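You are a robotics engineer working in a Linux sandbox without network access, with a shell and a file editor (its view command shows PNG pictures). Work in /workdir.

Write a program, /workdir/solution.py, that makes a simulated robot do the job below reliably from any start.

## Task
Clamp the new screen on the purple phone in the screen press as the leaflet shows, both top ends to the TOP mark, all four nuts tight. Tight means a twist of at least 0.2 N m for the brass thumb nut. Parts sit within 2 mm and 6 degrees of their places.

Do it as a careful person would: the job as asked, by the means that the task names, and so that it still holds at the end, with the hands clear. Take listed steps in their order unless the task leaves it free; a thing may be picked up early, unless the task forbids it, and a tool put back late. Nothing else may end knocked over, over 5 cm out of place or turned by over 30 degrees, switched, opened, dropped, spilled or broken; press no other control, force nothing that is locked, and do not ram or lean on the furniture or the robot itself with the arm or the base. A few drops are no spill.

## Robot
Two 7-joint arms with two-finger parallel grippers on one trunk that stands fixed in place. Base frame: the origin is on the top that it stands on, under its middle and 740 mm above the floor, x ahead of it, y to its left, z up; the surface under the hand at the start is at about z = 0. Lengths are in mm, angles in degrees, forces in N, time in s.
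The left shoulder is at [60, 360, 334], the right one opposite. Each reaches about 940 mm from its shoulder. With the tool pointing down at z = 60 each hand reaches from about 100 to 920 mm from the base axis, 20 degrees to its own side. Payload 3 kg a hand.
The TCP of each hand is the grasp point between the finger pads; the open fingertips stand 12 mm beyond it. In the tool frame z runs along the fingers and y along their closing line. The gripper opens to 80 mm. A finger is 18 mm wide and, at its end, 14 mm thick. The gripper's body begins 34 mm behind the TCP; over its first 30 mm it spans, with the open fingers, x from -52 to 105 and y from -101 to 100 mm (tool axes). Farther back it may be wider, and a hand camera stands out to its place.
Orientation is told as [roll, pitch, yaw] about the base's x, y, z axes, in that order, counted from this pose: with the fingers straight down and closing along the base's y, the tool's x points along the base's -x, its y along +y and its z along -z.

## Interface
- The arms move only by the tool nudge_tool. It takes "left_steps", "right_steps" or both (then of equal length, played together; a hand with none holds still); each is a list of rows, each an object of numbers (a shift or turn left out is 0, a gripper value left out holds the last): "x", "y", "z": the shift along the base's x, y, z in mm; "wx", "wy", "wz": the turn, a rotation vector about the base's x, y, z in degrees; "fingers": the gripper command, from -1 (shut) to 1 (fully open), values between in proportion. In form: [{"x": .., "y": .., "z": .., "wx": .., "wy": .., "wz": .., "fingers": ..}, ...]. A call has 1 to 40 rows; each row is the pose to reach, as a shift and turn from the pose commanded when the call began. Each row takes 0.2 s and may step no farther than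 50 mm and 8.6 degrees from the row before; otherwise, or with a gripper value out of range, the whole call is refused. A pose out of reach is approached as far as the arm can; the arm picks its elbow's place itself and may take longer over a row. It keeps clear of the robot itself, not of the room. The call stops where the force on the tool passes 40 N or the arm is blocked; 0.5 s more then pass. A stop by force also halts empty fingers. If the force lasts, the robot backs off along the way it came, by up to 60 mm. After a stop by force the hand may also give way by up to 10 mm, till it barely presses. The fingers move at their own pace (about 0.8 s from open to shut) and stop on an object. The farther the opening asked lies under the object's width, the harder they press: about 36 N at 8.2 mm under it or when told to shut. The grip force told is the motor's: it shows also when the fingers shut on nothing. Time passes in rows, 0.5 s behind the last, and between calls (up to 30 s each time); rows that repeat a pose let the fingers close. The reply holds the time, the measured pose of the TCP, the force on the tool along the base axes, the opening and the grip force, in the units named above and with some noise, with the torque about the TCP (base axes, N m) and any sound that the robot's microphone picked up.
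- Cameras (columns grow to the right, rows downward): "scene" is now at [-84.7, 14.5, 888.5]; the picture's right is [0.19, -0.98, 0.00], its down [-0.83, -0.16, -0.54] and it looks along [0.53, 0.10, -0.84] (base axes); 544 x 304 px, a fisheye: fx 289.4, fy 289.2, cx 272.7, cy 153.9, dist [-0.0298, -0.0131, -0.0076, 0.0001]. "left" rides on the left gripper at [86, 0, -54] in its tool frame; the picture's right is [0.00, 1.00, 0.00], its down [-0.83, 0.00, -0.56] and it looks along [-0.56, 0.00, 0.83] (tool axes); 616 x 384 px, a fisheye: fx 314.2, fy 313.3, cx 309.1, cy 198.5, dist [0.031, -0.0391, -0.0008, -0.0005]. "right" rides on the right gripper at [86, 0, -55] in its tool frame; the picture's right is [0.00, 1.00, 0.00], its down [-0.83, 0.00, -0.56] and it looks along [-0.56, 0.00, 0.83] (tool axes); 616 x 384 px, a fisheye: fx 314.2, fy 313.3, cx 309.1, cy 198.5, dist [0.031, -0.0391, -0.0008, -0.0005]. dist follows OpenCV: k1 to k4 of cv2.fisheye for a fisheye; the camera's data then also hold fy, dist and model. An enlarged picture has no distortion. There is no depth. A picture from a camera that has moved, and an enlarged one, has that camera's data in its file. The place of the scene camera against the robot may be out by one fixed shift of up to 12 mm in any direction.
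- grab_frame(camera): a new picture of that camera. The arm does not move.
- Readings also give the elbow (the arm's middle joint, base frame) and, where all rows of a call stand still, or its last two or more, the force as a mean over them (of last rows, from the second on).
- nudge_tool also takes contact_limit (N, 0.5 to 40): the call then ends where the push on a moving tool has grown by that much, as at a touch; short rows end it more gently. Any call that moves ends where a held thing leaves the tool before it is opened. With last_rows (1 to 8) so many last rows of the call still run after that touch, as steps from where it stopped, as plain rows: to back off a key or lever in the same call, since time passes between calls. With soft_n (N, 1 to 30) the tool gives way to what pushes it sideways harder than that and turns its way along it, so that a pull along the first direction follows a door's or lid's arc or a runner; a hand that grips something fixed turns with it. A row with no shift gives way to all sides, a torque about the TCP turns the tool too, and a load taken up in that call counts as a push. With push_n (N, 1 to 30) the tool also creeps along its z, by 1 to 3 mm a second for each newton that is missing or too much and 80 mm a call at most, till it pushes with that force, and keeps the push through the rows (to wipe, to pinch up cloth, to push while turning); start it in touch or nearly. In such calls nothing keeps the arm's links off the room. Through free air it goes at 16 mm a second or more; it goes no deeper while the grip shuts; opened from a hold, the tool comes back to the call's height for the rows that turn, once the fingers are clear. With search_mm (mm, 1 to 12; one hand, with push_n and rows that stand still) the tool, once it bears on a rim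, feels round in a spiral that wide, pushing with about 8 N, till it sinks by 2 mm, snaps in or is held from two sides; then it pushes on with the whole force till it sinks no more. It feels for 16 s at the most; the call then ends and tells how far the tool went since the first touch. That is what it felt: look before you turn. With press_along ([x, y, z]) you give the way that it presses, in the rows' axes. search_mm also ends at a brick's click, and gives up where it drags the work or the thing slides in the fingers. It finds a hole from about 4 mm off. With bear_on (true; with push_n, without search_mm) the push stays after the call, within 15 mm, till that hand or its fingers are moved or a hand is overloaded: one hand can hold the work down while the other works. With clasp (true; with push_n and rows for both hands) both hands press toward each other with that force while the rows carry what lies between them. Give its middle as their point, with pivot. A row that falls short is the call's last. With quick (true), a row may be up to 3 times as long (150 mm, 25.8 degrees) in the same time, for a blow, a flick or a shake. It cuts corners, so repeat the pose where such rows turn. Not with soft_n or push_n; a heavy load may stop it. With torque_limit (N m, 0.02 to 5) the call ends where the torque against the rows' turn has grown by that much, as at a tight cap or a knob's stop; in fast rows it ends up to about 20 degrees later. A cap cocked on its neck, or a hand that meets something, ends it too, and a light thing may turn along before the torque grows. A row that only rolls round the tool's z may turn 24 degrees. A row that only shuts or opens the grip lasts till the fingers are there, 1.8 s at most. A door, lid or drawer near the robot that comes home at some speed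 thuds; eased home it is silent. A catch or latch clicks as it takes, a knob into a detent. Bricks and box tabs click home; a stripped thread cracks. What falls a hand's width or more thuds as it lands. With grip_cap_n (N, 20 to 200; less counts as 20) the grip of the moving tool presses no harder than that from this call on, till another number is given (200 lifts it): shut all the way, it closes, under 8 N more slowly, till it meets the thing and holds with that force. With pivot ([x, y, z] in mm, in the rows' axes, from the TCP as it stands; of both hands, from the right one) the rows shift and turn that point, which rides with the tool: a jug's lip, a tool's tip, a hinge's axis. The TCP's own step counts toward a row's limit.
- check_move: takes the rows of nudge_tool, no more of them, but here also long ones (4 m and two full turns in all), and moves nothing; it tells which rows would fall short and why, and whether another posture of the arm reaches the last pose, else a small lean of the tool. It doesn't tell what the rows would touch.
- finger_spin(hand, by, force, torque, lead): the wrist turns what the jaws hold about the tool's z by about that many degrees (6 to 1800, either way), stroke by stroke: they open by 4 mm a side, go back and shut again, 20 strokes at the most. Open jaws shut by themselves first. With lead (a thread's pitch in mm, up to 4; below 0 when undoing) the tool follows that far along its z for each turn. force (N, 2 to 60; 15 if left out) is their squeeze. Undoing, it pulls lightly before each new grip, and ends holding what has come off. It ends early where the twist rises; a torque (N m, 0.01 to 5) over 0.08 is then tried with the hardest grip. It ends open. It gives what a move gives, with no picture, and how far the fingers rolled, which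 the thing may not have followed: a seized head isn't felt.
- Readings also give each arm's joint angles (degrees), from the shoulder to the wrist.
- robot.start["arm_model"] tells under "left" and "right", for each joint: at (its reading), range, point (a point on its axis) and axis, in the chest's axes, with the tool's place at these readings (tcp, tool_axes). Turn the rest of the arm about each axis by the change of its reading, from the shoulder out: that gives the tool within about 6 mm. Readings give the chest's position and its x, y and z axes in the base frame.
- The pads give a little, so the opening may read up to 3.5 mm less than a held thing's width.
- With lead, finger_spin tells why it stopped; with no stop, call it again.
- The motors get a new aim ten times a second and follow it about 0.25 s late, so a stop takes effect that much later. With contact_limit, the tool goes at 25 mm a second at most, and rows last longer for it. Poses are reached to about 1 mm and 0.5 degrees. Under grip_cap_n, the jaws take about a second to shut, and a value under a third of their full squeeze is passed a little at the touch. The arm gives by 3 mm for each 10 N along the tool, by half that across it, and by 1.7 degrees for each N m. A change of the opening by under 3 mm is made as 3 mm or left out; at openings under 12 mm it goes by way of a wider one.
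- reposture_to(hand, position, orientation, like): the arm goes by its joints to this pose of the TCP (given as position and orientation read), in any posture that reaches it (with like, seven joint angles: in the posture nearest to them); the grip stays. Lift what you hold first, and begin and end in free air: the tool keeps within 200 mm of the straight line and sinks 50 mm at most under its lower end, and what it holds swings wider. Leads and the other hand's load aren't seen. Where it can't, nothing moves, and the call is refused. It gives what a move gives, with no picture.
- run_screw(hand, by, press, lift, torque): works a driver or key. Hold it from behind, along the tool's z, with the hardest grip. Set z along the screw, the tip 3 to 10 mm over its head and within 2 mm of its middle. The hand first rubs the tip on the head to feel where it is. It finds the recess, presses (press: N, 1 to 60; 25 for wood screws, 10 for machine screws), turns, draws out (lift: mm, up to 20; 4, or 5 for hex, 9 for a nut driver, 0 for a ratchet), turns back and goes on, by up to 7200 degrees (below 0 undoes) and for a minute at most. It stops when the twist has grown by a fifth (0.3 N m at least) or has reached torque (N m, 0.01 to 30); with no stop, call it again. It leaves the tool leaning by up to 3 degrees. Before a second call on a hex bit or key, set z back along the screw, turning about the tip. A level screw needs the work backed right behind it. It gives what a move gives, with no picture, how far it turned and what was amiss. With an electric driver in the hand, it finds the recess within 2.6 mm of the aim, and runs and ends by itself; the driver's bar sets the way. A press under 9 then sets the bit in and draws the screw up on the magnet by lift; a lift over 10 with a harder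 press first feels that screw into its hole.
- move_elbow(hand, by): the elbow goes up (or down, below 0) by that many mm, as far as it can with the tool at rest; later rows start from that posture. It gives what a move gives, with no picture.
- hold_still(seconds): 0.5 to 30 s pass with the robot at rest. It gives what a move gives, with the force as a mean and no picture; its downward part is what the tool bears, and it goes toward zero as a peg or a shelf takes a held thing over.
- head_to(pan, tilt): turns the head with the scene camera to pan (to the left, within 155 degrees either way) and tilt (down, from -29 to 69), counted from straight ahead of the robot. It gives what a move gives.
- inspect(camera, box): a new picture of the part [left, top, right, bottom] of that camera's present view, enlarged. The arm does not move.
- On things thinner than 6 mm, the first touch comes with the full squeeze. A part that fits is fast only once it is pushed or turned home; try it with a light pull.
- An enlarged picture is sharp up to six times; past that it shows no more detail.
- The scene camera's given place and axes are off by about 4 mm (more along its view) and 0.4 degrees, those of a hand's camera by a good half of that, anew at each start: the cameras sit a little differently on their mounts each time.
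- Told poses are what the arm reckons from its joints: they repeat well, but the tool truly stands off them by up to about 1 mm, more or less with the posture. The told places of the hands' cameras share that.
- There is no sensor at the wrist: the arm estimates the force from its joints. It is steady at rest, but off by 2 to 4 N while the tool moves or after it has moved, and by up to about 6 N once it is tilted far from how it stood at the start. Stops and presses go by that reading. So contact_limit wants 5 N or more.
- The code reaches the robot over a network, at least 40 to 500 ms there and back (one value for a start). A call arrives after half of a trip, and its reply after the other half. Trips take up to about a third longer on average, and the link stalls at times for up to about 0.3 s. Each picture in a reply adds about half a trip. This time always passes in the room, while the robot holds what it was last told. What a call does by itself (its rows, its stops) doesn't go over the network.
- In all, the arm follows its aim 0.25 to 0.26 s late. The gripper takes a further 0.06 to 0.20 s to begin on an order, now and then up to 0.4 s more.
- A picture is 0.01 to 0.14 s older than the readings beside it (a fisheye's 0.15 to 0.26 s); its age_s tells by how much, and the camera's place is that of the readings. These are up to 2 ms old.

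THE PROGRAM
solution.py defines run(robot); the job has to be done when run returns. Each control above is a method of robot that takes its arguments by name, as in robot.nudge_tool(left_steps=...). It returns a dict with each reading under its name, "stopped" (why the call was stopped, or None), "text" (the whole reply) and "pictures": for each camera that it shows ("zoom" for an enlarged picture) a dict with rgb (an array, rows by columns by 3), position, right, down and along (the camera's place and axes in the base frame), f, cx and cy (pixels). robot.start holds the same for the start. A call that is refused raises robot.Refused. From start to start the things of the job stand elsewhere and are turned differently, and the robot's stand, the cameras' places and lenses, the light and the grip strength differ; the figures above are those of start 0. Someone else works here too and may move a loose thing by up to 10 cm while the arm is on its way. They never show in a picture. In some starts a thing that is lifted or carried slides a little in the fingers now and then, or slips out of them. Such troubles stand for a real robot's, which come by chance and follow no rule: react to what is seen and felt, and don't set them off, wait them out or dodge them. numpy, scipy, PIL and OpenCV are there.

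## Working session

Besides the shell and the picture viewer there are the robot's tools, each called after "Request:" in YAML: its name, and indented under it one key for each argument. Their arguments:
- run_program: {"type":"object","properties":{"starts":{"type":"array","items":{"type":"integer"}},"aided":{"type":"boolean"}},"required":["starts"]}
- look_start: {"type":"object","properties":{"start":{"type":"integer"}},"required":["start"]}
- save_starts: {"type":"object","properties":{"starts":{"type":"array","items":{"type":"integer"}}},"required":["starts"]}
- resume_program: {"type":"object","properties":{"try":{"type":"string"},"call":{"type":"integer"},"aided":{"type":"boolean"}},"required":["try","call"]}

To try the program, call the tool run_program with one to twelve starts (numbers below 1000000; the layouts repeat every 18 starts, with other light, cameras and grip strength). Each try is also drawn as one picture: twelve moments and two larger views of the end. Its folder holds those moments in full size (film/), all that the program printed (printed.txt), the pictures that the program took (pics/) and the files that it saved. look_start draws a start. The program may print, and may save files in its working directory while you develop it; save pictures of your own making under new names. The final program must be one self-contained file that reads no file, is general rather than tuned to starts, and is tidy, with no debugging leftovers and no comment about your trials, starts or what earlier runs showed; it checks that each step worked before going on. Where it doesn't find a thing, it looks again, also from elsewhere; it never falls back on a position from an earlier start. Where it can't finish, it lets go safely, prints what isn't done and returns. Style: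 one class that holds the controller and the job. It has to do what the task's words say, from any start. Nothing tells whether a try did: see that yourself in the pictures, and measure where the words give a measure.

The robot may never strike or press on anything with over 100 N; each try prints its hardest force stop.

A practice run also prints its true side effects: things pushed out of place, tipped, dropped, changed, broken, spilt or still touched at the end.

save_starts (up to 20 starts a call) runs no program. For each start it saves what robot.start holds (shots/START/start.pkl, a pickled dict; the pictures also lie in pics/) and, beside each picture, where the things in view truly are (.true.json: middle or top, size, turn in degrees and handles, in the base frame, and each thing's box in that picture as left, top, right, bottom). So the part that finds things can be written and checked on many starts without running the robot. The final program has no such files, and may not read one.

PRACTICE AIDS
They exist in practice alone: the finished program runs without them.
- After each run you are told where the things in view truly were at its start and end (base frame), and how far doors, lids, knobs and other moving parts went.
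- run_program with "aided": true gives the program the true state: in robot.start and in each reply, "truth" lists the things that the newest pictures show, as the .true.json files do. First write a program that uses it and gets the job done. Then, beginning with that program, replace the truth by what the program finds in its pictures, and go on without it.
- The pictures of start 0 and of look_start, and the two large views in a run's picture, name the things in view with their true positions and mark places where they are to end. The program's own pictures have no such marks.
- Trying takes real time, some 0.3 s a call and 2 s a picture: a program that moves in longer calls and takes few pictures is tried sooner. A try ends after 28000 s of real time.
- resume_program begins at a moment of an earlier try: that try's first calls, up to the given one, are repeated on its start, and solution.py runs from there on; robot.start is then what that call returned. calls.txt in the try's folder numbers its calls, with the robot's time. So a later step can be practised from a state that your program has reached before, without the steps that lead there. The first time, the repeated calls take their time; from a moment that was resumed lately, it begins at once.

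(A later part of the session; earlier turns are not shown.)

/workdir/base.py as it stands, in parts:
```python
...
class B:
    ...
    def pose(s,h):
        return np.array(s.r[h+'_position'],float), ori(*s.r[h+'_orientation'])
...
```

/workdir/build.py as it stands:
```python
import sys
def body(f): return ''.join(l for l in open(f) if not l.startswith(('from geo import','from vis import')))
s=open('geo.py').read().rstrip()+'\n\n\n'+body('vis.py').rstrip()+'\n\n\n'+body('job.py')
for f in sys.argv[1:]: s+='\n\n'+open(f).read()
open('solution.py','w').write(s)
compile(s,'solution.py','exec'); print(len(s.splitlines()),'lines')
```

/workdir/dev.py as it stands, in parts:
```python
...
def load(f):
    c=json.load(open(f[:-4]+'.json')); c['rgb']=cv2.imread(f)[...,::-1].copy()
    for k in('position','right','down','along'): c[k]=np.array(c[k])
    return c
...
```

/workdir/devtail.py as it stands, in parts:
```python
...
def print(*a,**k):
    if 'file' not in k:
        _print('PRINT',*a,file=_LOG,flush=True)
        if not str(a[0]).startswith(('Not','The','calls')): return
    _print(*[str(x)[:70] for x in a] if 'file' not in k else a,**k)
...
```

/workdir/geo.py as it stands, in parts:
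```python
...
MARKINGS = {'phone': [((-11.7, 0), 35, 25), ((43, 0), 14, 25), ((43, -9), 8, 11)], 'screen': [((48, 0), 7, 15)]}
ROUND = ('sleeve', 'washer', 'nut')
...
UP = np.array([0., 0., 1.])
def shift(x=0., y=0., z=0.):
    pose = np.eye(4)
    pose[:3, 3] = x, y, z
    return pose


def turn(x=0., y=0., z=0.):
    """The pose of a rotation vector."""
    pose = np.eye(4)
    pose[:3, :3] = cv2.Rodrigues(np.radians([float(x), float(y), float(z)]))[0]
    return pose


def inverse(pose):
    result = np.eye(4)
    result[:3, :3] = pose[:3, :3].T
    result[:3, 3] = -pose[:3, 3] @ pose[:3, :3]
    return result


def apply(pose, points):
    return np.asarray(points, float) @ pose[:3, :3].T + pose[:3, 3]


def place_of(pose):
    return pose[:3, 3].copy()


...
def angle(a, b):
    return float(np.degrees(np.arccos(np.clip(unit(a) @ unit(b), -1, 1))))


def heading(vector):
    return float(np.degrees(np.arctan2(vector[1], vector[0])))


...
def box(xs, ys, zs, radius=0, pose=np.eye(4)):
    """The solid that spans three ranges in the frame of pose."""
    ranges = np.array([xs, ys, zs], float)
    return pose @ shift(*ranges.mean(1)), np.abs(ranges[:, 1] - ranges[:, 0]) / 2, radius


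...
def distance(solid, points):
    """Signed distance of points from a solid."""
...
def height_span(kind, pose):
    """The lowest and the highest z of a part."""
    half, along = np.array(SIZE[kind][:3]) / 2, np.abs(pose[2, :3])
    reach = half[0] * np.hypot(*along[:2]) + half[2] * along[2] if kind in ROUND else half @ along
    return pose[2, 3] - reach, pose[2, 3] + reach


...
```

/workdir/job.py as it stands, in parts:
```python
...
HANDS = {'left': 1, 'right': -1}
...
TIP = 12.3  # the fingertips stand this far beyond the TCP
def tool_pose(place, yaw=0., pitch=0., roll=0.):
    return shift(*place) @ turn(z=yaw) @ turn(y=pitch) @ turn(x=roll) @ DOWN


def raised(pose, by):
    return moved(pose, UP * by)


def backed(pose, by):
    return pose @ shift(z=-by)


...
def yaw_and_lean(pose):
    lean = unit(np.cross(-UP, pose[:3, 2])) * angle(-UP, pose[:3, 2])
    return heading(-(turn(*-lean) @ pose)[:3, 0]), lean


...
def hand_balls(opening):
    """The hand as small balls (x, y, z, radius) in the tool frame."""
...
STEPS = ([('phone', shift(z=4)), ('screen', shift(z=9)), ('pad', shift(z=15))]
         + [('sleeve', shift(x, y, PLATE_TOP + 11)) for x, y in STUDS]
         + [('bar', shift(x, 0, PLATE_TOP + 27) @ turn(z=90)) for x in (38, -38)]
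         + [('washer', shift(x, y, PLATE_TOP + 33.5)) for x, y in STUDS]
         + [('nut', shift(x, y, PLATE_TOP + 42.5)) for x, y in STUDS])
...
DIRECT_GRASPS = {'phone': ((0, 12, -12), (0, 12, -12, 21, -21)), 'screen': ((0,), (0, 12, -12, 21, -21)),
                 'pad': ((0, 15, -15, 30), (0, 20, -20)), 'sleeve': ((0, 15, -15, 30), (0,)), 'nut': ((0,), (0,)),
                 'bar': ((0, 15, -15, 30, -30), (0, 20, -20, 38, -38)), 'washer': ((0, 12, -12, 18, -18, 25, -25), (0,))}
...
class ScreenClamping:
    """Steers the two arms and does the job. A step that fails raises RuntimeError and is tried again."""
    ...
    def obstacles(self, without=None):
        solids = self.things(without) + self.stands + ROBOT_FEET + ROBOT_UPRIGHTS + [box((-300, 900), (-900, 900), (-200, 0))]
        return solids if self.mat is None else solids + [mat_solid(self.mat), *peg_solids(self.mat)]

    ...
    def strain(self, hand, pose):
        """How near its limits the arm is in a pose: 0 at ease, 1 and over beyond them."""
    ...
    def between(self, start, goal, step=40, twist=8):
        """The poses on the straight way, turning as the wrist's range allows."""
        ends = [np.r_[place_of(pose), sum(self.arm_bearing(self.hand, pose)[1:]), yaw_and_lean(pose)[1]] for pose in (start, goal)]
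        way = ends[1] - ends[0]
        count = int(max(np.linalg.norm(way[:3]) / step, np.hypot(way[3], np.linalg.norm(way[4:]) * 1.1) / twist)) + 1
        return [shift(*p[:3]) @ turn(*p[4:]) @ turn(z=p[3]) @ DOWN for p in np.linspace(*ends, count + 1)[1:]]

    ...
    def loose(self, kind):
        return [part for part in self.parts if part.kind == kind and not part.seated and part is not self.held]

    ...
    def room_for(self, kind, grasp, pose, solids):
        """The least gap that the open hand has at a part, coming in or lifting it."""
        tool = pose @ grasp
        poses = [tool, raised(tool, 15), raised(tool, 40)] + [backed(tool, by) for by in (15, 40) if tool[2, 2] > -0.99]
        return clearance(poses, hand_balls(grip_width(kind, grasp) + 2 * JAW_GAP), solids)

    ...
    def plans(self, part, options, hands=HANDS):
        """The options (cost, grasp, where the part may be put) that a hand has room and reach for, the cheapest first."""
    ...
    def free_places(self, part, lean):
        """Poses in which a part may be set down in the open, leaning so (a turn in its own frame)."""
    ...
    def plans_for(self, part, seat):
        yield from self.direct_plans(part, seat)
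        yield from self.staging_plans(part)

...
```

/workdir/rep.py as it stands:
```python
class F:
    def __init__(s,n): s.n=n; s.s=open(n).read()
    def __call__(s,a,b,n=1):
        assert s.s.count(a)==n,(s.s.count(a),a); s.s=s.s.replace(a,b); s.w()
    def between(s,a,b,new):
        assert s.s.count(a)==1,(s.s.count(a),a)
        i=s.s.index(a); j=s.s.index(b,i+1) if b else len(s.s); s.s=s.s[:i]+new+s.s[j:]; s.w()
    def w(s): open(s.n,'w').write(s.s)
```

```bash
cd /workdir && cat > st.py <<'E'
from job import *
import pickle,time
np.set_printoptions(suppress=True,precision=2,linewidth=170)
def desc(p): return '%s yaw %.1f tilt %.1f'%(place_of(p),heading(p[:3,0]),angle(p[:3,2],UP))
def tdesc(p): y,l=yaw_and_lean(p); return '%s yaw %.1f lean %s'%(place_of(p),y,l[:2])
def state(f):
    j=ScreenClamping.__new__(ScreenClamping); vars(j).update(pickle.load(open(f,'rb')))
    for k,v in dict(mat=j.press,barred={'left':[],'right':[]},press_lost=False).items():
        if not hasattr(j,k): setattr(j,k,v)
    return j
def show(j,part,seat,n=2):
    t=time.process_time()
    for p in itertools.islice(j.plans_for(part,seat),n):
        print('    ',p.hand,'direct' if p.direct else 'stage','%.2f'%p.cost,'pick',tdesc(part.pose@p.grasp),'put',tdesc(p.target@p.grasp),'' if p.direct else 'tilt %.0f'%angle(p.target[:3,2],UP),'%.1fs'%(time.process_time()-t))
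    print('     done %.1fs'%(time.process_time()-t))
E
cat > t21.py <<'E'
from st import *
for f,kind in (('018_start13/state_159','sleeve'),('018_start16/state_472','nut'),('018_start1/state_21','washer'),('018_start15/state_21','phone'),('018_start11/state_21','bar')):
    j=state('runs/%s.pkl'%f); j.held=None
    print(f)
    seat=[s for k,s in STEPS if k==kind][-1]
    for p in j.loose(kind):
        print('  ',p.kind,desc(p.pose),p.score); show(j,p,seat)
E
python t21.py
```

```text
018_start13/state_159
   sleeve [513.59 -19.67   6.84] yaw -0.0 tilt 90.0 0.7965629856329431
     right stage 12.31 pick [512.95 -19.67  14.06] yaw -0.0 lean [-0. -5.] put [433.8  134.08  17.24] yaw -0.0 lean [-0. -5.] tilt 90 15.6s
     right stage 12.31 pick [512.95 -19.67  14.06] yaw -0.0 lean [-0. -5.] put [477.76 -16.23  17.24] yaw -0.0 lean [-0. -5.] tilt 90 15.6s
     done 15.6s
018_start16/state_472
   nut [ 271.91 -124.48   17.47] yaw -88.5 tilt 99.9 0.9892232894659451
     left stage 10.28 pick [ 271.91 -124.48   20.47] yaw -90.0 lean [-0. -0.] put [ 356.86 -114.89   20.1 ] yaw -90.0 lean [0.   0.26] tilt 100 26.2s
     left stage 10.28 pick [ 271.91 -124.48   20.47] yaw -90.0 lean [-0. -0.] put [ 281.86 -114.52   20.1 ] yaw -90.0 lean [0.   0.26] tilt 100 26.2s
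     done 26.2s
018_start1/state_21
   washer [ 212.04 -372.69   11.5 ] yaw -59.2 tilt 0.0 0.6326468820044436
     left direct 2.09 pick [ 212.04 -372.69   21.03] yaw -179.2 lean [-0.16 12.  ] put [314.79 -27.24  58.03] yaw -179.9 lean [-0.02 12.  ]  0.3s
     left direct 2.11 pick [ 212.04 -372.69   21.03] yaw -179.2 lean [-0.16 12.  ] put [314.79 -27.24  58.03] yaw -149.9 lean [-6.02 10.38]  0.3s
     done 0.3s
   washer [ 277.73 -376.07   11.5 ] yaw 60.2 tilt 0.0 0.8342833322125648
     left direct 1.32 pick [ 277.73 -376.07   21.3 ] yaw -74.8 lean [-0. -0.] put [314.79 -27.24  58.3 ] yaw -74.9 lean [-0. -0.]  0.3s
     left direct 1.32 pick [ 277.73 -376.07   21.3 ] yaw -149.8 lean [-0.  0.] put [314.79 -27.24  58.3 ] yaw -149.9 lean [-0.  0.]  0.4s
     done 0.4s
   washer [ 217.7  -330.59   11.5 ] yaw 114.6 tilt 0.0 0.8414888782592215
     left direct 1.99 pick [ 217.7  -330.59   21.03] yaw -155.4 lean [-5.   10.91] put [314.79 -27.24  58.03] yaw -149.9 lean [-6.02 10.38]  0.3s
     left direct 2.00 pick [ 217.7  -330.59   21.03] yaw 174.6 lean [ 1.13 11.95] put [314.79 -27.24  58.03] yaw -179.9 lean [-0.02 12.  ]  0.3s
     done 0.3s
   washer [ 277.88 -330.79   11.5 ] yaw 68.5 tilt 0.0 0.849149774750959
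     left direct 0.99 pick [ 277.88 -330.79   21.3 ] yaw 173.5 lean [0. 0.] put [314.79 -27.24  58.3 ] yaw 165.1 lean [0. 0.]  0.3s
     left direct 0.99 pick [ 277.88 -330.79   21.3 ] yaw -171.5 lean [-0.  0.] put [314.79 -27.24  58.3 ] yaw -179.9 lean [-0.  0.]  0.3s
     done 0.3s
018_start15/state_21
   phone [271.9  220.57  14.  ] yaw -88.4 tilt 0.0 0.7793549373686246
     right direct 0.98 pick [271.9  220.57  23.8 ] yaw 91.6 lean [0. 0.] put [311.73 -15.11  30.3 ] yaw 89.7 lean [ 0. -0.]  0.1s
     right direct 1.03 pick [271.57 232.56  23.8 ] yaw 91.6 lean [0. 0.] put [311.79  -3.11  30.3 ] yaw 89.7 lean [ 0. -0.]  0.1s
     done 0.1s
018_start11/state_21
   bar [132.97 -45.71  10.83] yaw 146.1 tilt 89.3 0.7508569676188446
     right stage 8.82 pick [132.87 -45.89  27.12] yaw 146.1 lean [ 0.62 -0.35] put [118.61 154.59  25.43] yaw 90.0 lean [  0. -34.] tilt 56 2.9s
     right stage 9.07 pick [132.87 -45.89  27.12] yaw 146.1 lean [ 0.62 -0.35] put [118.61 154.59  25.43] yaw -90.0 lean [ -0. -34.] tilt 124 3.4s
     done 3.4s
   bar [ 165.07 -191.61    8.  ] yaw 80.0 tilt 0.0 0.9407535415880423
     left direct 2.31 pick [ 165.07 -191.61   17.3 ] yaw -100.0 lean [-0.  0.] put [262.96  72.98  51.3 ] yaw -179.8 lean [-0.  0.]  0.1s
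     left direct 2.32 pick [ 165.07 -191.61   17.3 ] yaw -100.0 lean [-0.  0.] put [262.96  72.98  51.3 ] yaw 0.2 lean [ 0. -0.]  0.1s
     done 0.1s
```

```bash
cd /workdir && cat > e1.py <<'E'
from rep import F
f=F('job.py')
f.between('    def direct_plans(self, part, seat):','    def free_places(', '''    def side_grasps(self, part):
        """(cost, grasp) for the ways to take a round part that does not stand upright, with the jaws level."""
        pose, floor = part.pose, height_span(part.kind, part.pose)[0]
        for spin, pitch in itertools.product(range(0, 360, 30 if pose[2, 2] < -0.98 else 180), range(-50, 51, 4)):
            tool = tool_pose(place_of(pose), heading(pose[:3, 1]) - 90 + spin, pitch)
            depth = (floor + 1.2 + 9 * abs(tool[2, 0]) - pose[2, 3]) / -tool[2, 2] + TIP
            if depth < TIP - 2:
                yield abs(pitch) / 60, inverse(pose) @ backed(tool, max(depth, 3))

    def direct_plans(self, part, seat):
        """Plans by which the part goes straight to its seat."""
        kind, grasps = part.kind, []
        step = 30 if kind in ROUND else 360 if kind in MARKINGS else 180
        targets = [self.press @ seat @ turn(z=yaw) for yaw in range(0, 360, step)]
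        if part.pose[2, 2] > 0.7:
            grasps = self.grasps(kind, *DIRECT_GRASPS[kind])
        elif kind == 'nut':
            grasps = [(cost + 5 + 3 * grasp[2, 2], grasp) for cost, grasp in self.side_grasps(part) if grasp[2, 2] < -0.25]
        for plan in self.plans(part, [(cost, grasp, targets) for cost, grasp in grasps]):
            plan.direct = True
            yield plan

''')
f.between('''        tilt, floor = angle(pose[:3, 2], UP), height_span(kind, pose)[0]
        rest, leans''','''        if kind == 'sleeve':  # by its ends''','''        tilt, floor = angle(pose[:3, 2], UP), height_span(kind, pose)[0]
        rest, leans = (90, (0, 5, 10, 15)) if tilt > 130 else (0, (0, 7, 14, 20))
        places = {lean: self.free_places(part, turn(y=lean)) for lean in (tilt, *np.add(rest, leans))}
        for (cost, grasp), (lean, spots) in itertools.product(self.side_grasps(part), places.items()):
            targets = [spot @ turn(z=(heading(grasp[:3, 1]) + 1) % 180 - 91) for spot in spots]
            if targets and self.room_for(kind, grasp, targets[0], [box((-900, 900), (-900, 900), (-200, -1.5))]) > 0:
                yield cost + (5 if lean == tilt else (lean - rest) / 10), grasp, targets
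''')
f('''        if kind == 'nut':
            plan.part.pose, self.upset = plan.target, True''','''        if kind == 'nut' and plan.grasp[2, 2] < -0.98:
            plan.part.pose, self.upset = plan.target, True''')
f('TRIES = 8','TRIES = 12')
E
python e1.py && python t21.py 2>&1 | head -12
```

```text
018_start13/state_159
   sleeve [513.59 -19.67   6.84] yaw -0.0 tilt 90.0 0.7965629856329431
     right stage 12.26 pick [513.35 -19.67  13.63] yaw -0.0 lean [-0. -2.] put [434.19 134.08  16.81] yaw -0.0 lean [-0. -2.] tilt 90 2.3s
     right stage 12.26 pick [513.35 -19.67  13.63] yaw -0.0 lean [-0. -2.] put [478.15 -16.23  16.81] yaw -0.0 lean [-0. -2.] tilt 90 2.3s
     done 2.3s
018_start16/state_472
   nut [ 271.91 -124.48   17.47] yaw -88.5 tilt 99.9 0.9892232894659451
     left stage 10.35 pick [ 271.91 -124.38   20.47] yaw -90.0 lean [-2.  0.] put [ 476.63 -175.4    20.1 ] yaw -120.0 lean [-1.47  1.45] tilt 100 1.3s
     left stage 10.36 pick [ 271.91 -124.38   20.47] yaw -90.0 lean [-2.  0.] put [433.35 184.85  20.1 ] yaw -90.0 lean [-2.    0.52] tilt 100 1.3s
     done 1.3s
018_start1/state_21
   washer [ 212.04 -372.69   11.5 ] yaw -59.2 tilt 0.0 0.6326468820044436
```

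```bash
cd /workdir && cat > t22.py <<'E'
from st import *
j=state('runs/018_start16/state_472.pkl'); j.held=None
p=j.loose('nut')[0]; print(desc(j.press),j.hand)
seats=[s for k,s in STEPS if k=='nut']
print([ (q.kind,place_of(q.pose)) for q in j.parts if q.kind=='nut'])
seat=seats[-1]
S=j.obstacles(p)
for c,g in j.side_grasps(p):
    if g[2,2]<-0.25:
        print('%.2f'%g[2,2],tdesc(p.pose@g),'room %.1f'%j.room_for('nut',g,p.pose,S),'strain',[round(j.strain(h,p.pose@g),2) for h in HANDS])
        print('      ',[(round(j.room_for('nut',g,raised(j.press@seat@turn(z=y),1.5),S)),round(j.strain('left',j.press@seat@turn(z=y)@g),1),round(j.strain('right',j.press@seat@turn(z=y)@g),1)) for y in range(0,360,60)])
E
python t22.py | sed 's/np.float64//g'
```

```text
[312.59  35.33  16.5 ] yaw -90.3 tilt 0.0 left
[('nut', array([364.4 ,  -2.92,  57.5 ])), ('nut', array([260.78,  73.59,  57.5 ])), ('nut', array([260.4 ,  -2.41,  57.5 ])), ('nut', array([ 271.91, -124.48,   17.47]))]
-0.28 [ 271.91 -123.17   20.16] yaw 90.0 lean [-26.   0.] room 2.2 strain [1.15, 0]
       [(-27, 0, 1.1), (-27, 0, 0.9), (-27, 0.8, 0), (-27, 1.2, 0), (-29, 0.5, 0), (-27, 0, (0.8))]
-0.34 [ 271.91 -122.98   20.07] yaw 90.0 lean [-30.   0.] room 1.9 strain [1.17, 0]
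       [(-20, 0, 1.1), (-20, 0, 0.9), (-20, 0.8, 0), (-20, 1.2, 0), (-25, 0.5, 0), (-28, 0, (0.7))]
-0.41 [ 271.91 -122.8    19.95] yaw 90.0 lean [-34.   0.] room -2.8 strain [1.18, 0]
       [(-13, 0, 1.1), (-14, 0, 0.9), (-18, 0.8, 0), (-14, 1.2, 0), (-13, 0.5, 0), (-18, 0, (0.5))]
-0.47 [ 271.91 -122.63   19.83] yaw 90.0 lean [-38.   0.] room -11.6 strain [1.2, 0]
       [(-7, 0, 1.1), (-13, 0, 0.9), (-18, 0.8, 0), (-14, 1.2, 0), (-9, 0.5, 0), (-7, 0, (0.3))]
-0.53 [ 271.91 -122.44   19.73] yaw 90.0 lean [-42.   0.] room -19.5 strain [1.21, 0]
       [(-1, (0.0), 1.1), (-14, (0.0), 0.9), (-15, 0.8, 0), (-14, 1.2, 0), (-6, 0.5, 0), (0, 0, 0.3)]
-0.59 [ 271.91 -122.29   19.59] yaw 90.0 lean [-46.   0.] room -18.9 strain [1.23, 0]
       [(-1, (0.1), 1.1), (-6, (0.1), 0.9), (-11, 0.8, 0), (-6, 1.2, 0), (-2, 0.5, 0), (2, 0, 0.3)]
-0.64 [ 271.91 -122.18   19.4 ] yaw 90.0 lean [-50.   0.] room -17.6 strain [1.24, 0]
       [(-1, (0.1), 1.1), (2, (0.2), 0.9), (-10, 0.7, 0), (-5, 1.3, 0), (1, 0.5, 0), (3, 0, 0.3)]
-0.64 [ 271.91 -122.18   19.4 ] yaw -90.0 lean [-50.   0.] room -23.1 strain [0, 1.15]
       [(-1, 1.0, 0), (3, 0.3, (0.0)), (1, 0, 0.0), (-9, 0, 1.4), (1, 0, 0.2), (3, 0, 0)]
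-0.59 [ 271.91 -122.29   19.59] yaw -90.0 lean [-46.   0.] room -18.9 strain [0, 1.16]
       [(-1, 1.0, 0), (2, 0.2, (0.2)), (-7, 0, 0), (-12, 0, 1.4), (-2, 0, 0.2), (2, 0, 0)]
-0.53 [ 271.91 -122.44   19.73] yaw -90.0 lean [-42.   0.] room -19.5 strain [0, 1.17]
       [(-1, 1.0, 0), (2, 0.2, (0.3)), (-15, 0, 0), (-8, 0, 1.4), (-6, 0, 0.2), (2, 0, (0.1))]
-0.47 [ 271.91 -122.63   19.83] yaw -90.0 lean [-38.   0.] room -13.1 strain [0, 1.18]
       [(0, 1.0, (0.1)), (-1, 0.2, (0.5)), (-18, 0, 0), (-12, 0, 1.3), (-9, 0, 0.2), (-2, 0, (0.3))]
-0.41 [ 271.91 -122.8    19.95] yaw -90.0 lean [-34.   0.] room -12.9 strain [0, 1.2]
       [(0, 1.0, (0.3)), (-4, 0.2, (0.6)), (-18, 0, 0), (-12, 0, 1.3), (-10, 0, 0.2), (-18, 0, (0.5))]
-0.34 [ 271.91 -122.98   20.07] yaw -90.0 lean [-30.   0.] room -11.0 strain [0, 1.22]
       [(0, 0.9, (0.4)), (-10, 0.2, (0.7)), (-18, 0, 0), (-14, 0, 1.3), (-25, 0, 0.2), (-28, 0, (0.7))]
-0.28 [ 271.91 -123.17   20.16] yaw -90.0 lean [-26.   0.] room -10.3 strain [0, 1.23]
       [(-3, 0.9, (0.6)), (-13, 0.2, (0.7)), (-19, 0, 0), (-16, 0, 1.3), (-29, 0, 0.2), (-27, 0, (0.8))]
```

```bash
cd /workdir && cat > t22.py <<'E'
from st import *
j=state('runs/018_start16/state_472.pkl'); j.held=None
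p=j.loose('nut')[0]; p.pose=shift(272,-124,16)@turn(z=-88)@turn(y=90)
seats=[s for k,s in STEPS if k=='nut']
seat=seats[-1]
S=j.obstacles(p)
def worst(tool,op):
    b=hand_balls(op); pts=apply(tool,b[:,:3]); d=np.array([distance(s,pts)-b[:,3] for s in S]); i,k=np.unravel_index(d.argmin(),d.shape)
    return '%.0f ball%s solid%s'%(d.min(),b[k].round(),place_of(S[i][0]).round())
print(place_of(j.press@seat))
for c,g in j.side_grasps(p):
    if -0.56<g[2,2]<-0.45:
        print('%.2f'%g[2,2],tdesc(p.pose@g),worst(p.pose@g,33))
        for y in range(0,360,60):
            t=raised(j.press@seat@turn(z=y),6.3)@g; print('      ',tdesc(t),worst(t,33))
E
python t22.py | sed 's/np.float64//g'
```

```text
[364.77  73.08  57.5 ]
-0.50 [ 272.07 -125.93   19.35] yaw -88.0 lean [29.98  1.05] 1 ball[ -9. -16.  12.   0.] solid[352.  35.   2.]
       [364.79  76.43  65.74] yaw -90.3 lean [-60.    0.3] 1 ball[104. -14. -68.   6.] solid[352.  35.   2.]
       [361.88  74.77  65.74] yaw -30.3 lean [-30.26 -51.81] -13 ball[104. -14. -68.   6.] solid[313.  35.   8.]
       [361.86  71.42  65.74] yaw 29.7 lean [ 29.74 -52.11] -14 ball[  65.    0. -125.   25.] solid[260.  -2.  57.]
       [364.76  69.73  65.74] yaw 89.7 lean [60.  -0.3] -13 ball[104.   0. -68.   6.] solid[313.  35.   8.]
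       [367.67  71.39  65.74] yaw 149.7 lean [30.26 51.81] -2 ball[ 20.  58. -39.   5.] solid[364.  -3.  57.]
       [367.69  74.74  65.74] yaw -150.3 lean [-29.74  52.11] 1 ball[ 92. -14. -53.   6.] solid[435. 125.   6.]
-0.56 [ 272.08 -126.31   19.43] yaw -88.0 lean [33.98  1.19] 1 ball[ -9. -16.  12.   0.] solid[352.  35.   2.]
       [364.79  76.51  66.11] yaw -90.3 lean [-56.     0.28] 5 ball[  9. -16.  12.   0.] solid[313.  73.  42.]
       [361.81  74.81  66.11] yaw -30.3 lean [-28.24 -48.36] -5 ball[104. -14. -68.   6.] solid[313.  35.   8.]
       [361.8   71.38  66.11] yaw 29.7 lean [ 27.76 -48.63] -9 ball[ 92. -14. -53.   6.] solid[313.  35.  20.]
       [364.76  69.65  66.11] yaw 89.7 lean [56.   -0.28] -5 ball[ 92.  14. -53.   6.] solid[347. -28.  22.]
       [367.74  71.35  66.11] yaw 149.7 lean [28.24 48.36] 1 ball[ 20.  58. -39.   5.] solid[364.  -3.  57.]
       [367.75  74.78  66.11] yaw -150.3 lean [-27.76  48.63] 5 ball[  9. -16.  12.   0.] solid[313.  73.  42.]
-0.56 [ 272.08 -126.31   19.43] yaw 92.0 lean [33.98  1.19] -4 ball[ 92.   0. -53.   6.] solid[ 267. -229.    5.]
       [364.79  76.51  66.11] yaw 89.7 lean [-56.     0.28] 5 ball[-9. 16. 12.  0.] solid[313.  73.  42.]
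       [361.81  74.81  66.11] yaw 149.7 lean [-28.24 -48.36] 5 ball[ -9. -16.  12.   0.] solid[313.  73.  42.]
       [361.8   71.38  66.11] yaw -150.3 lean [ 27.76 -48.63] -6 ball[ -65.    0. -125.   25.] solid[260.  -2.  57.]
       [364.76  69.65  66.11] yaw -90.3 lean [56.   -0.28] -9 ball[-47.   0. -60.   5.] solid[364.  -3.  57.]
       [367.74  71.35  66.11] yaw -30.3 lean [28.24 48.36] 1 ball[-20. -67. -39.   5.] solid[364.  -3.  57.]
       [367.75  74.78  66.11] yaw 29.7 lean [-27.76  48.63] 5 ball[-9. 16. 12.  0.] solid[313.  73.  42.]
-0.50 [ 272.07 -125.93   19.35] yaw 92.0 lean [29.98  1.05] 1 ball[  9. -16.  12.   0.] solid[352.  35.   2.]
       [364.79  76.43  65.74] yaw 89.7 lean [-60.    0.3] 5 ball[-9. 26. 12.  0.] solid[313.  73.  42.]
       [361.88  74.77  65.74] yaw 149.7 lean [-30.26 -51.81] 5 ball[-20.  96. -39.   5.] solid[260.  -2.  57.]
       [361.86  71.42  65.74] yaw -150.3 lean [ 29.74 -52.11] -14 ball[ -65.    0. -125.   25.] solid[260.  -2.  57.]
       [364.76  69.73  65.74] yaw -90.3 lean [60.  -0.3] -10 ball[-47.   0. -60.   5.] solid[364.  -3.  57.]
       [367.67  71.39  65.74] yaw -30.3 lean [30.26 51.81] -2 ball[-20. -67. -39.   5.] solid[364.  -3.  57.]
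       [367.69  74.74  65.74] yaw 29.7 lean [-29.74  52.11] 5 ball[-9. 16. 12.  0.] solid[313.  73.  42.]
```

```bash
cd /workdir && : > exp.py && python build.py devtail.py exp.py
```

```text
1658 lines
```

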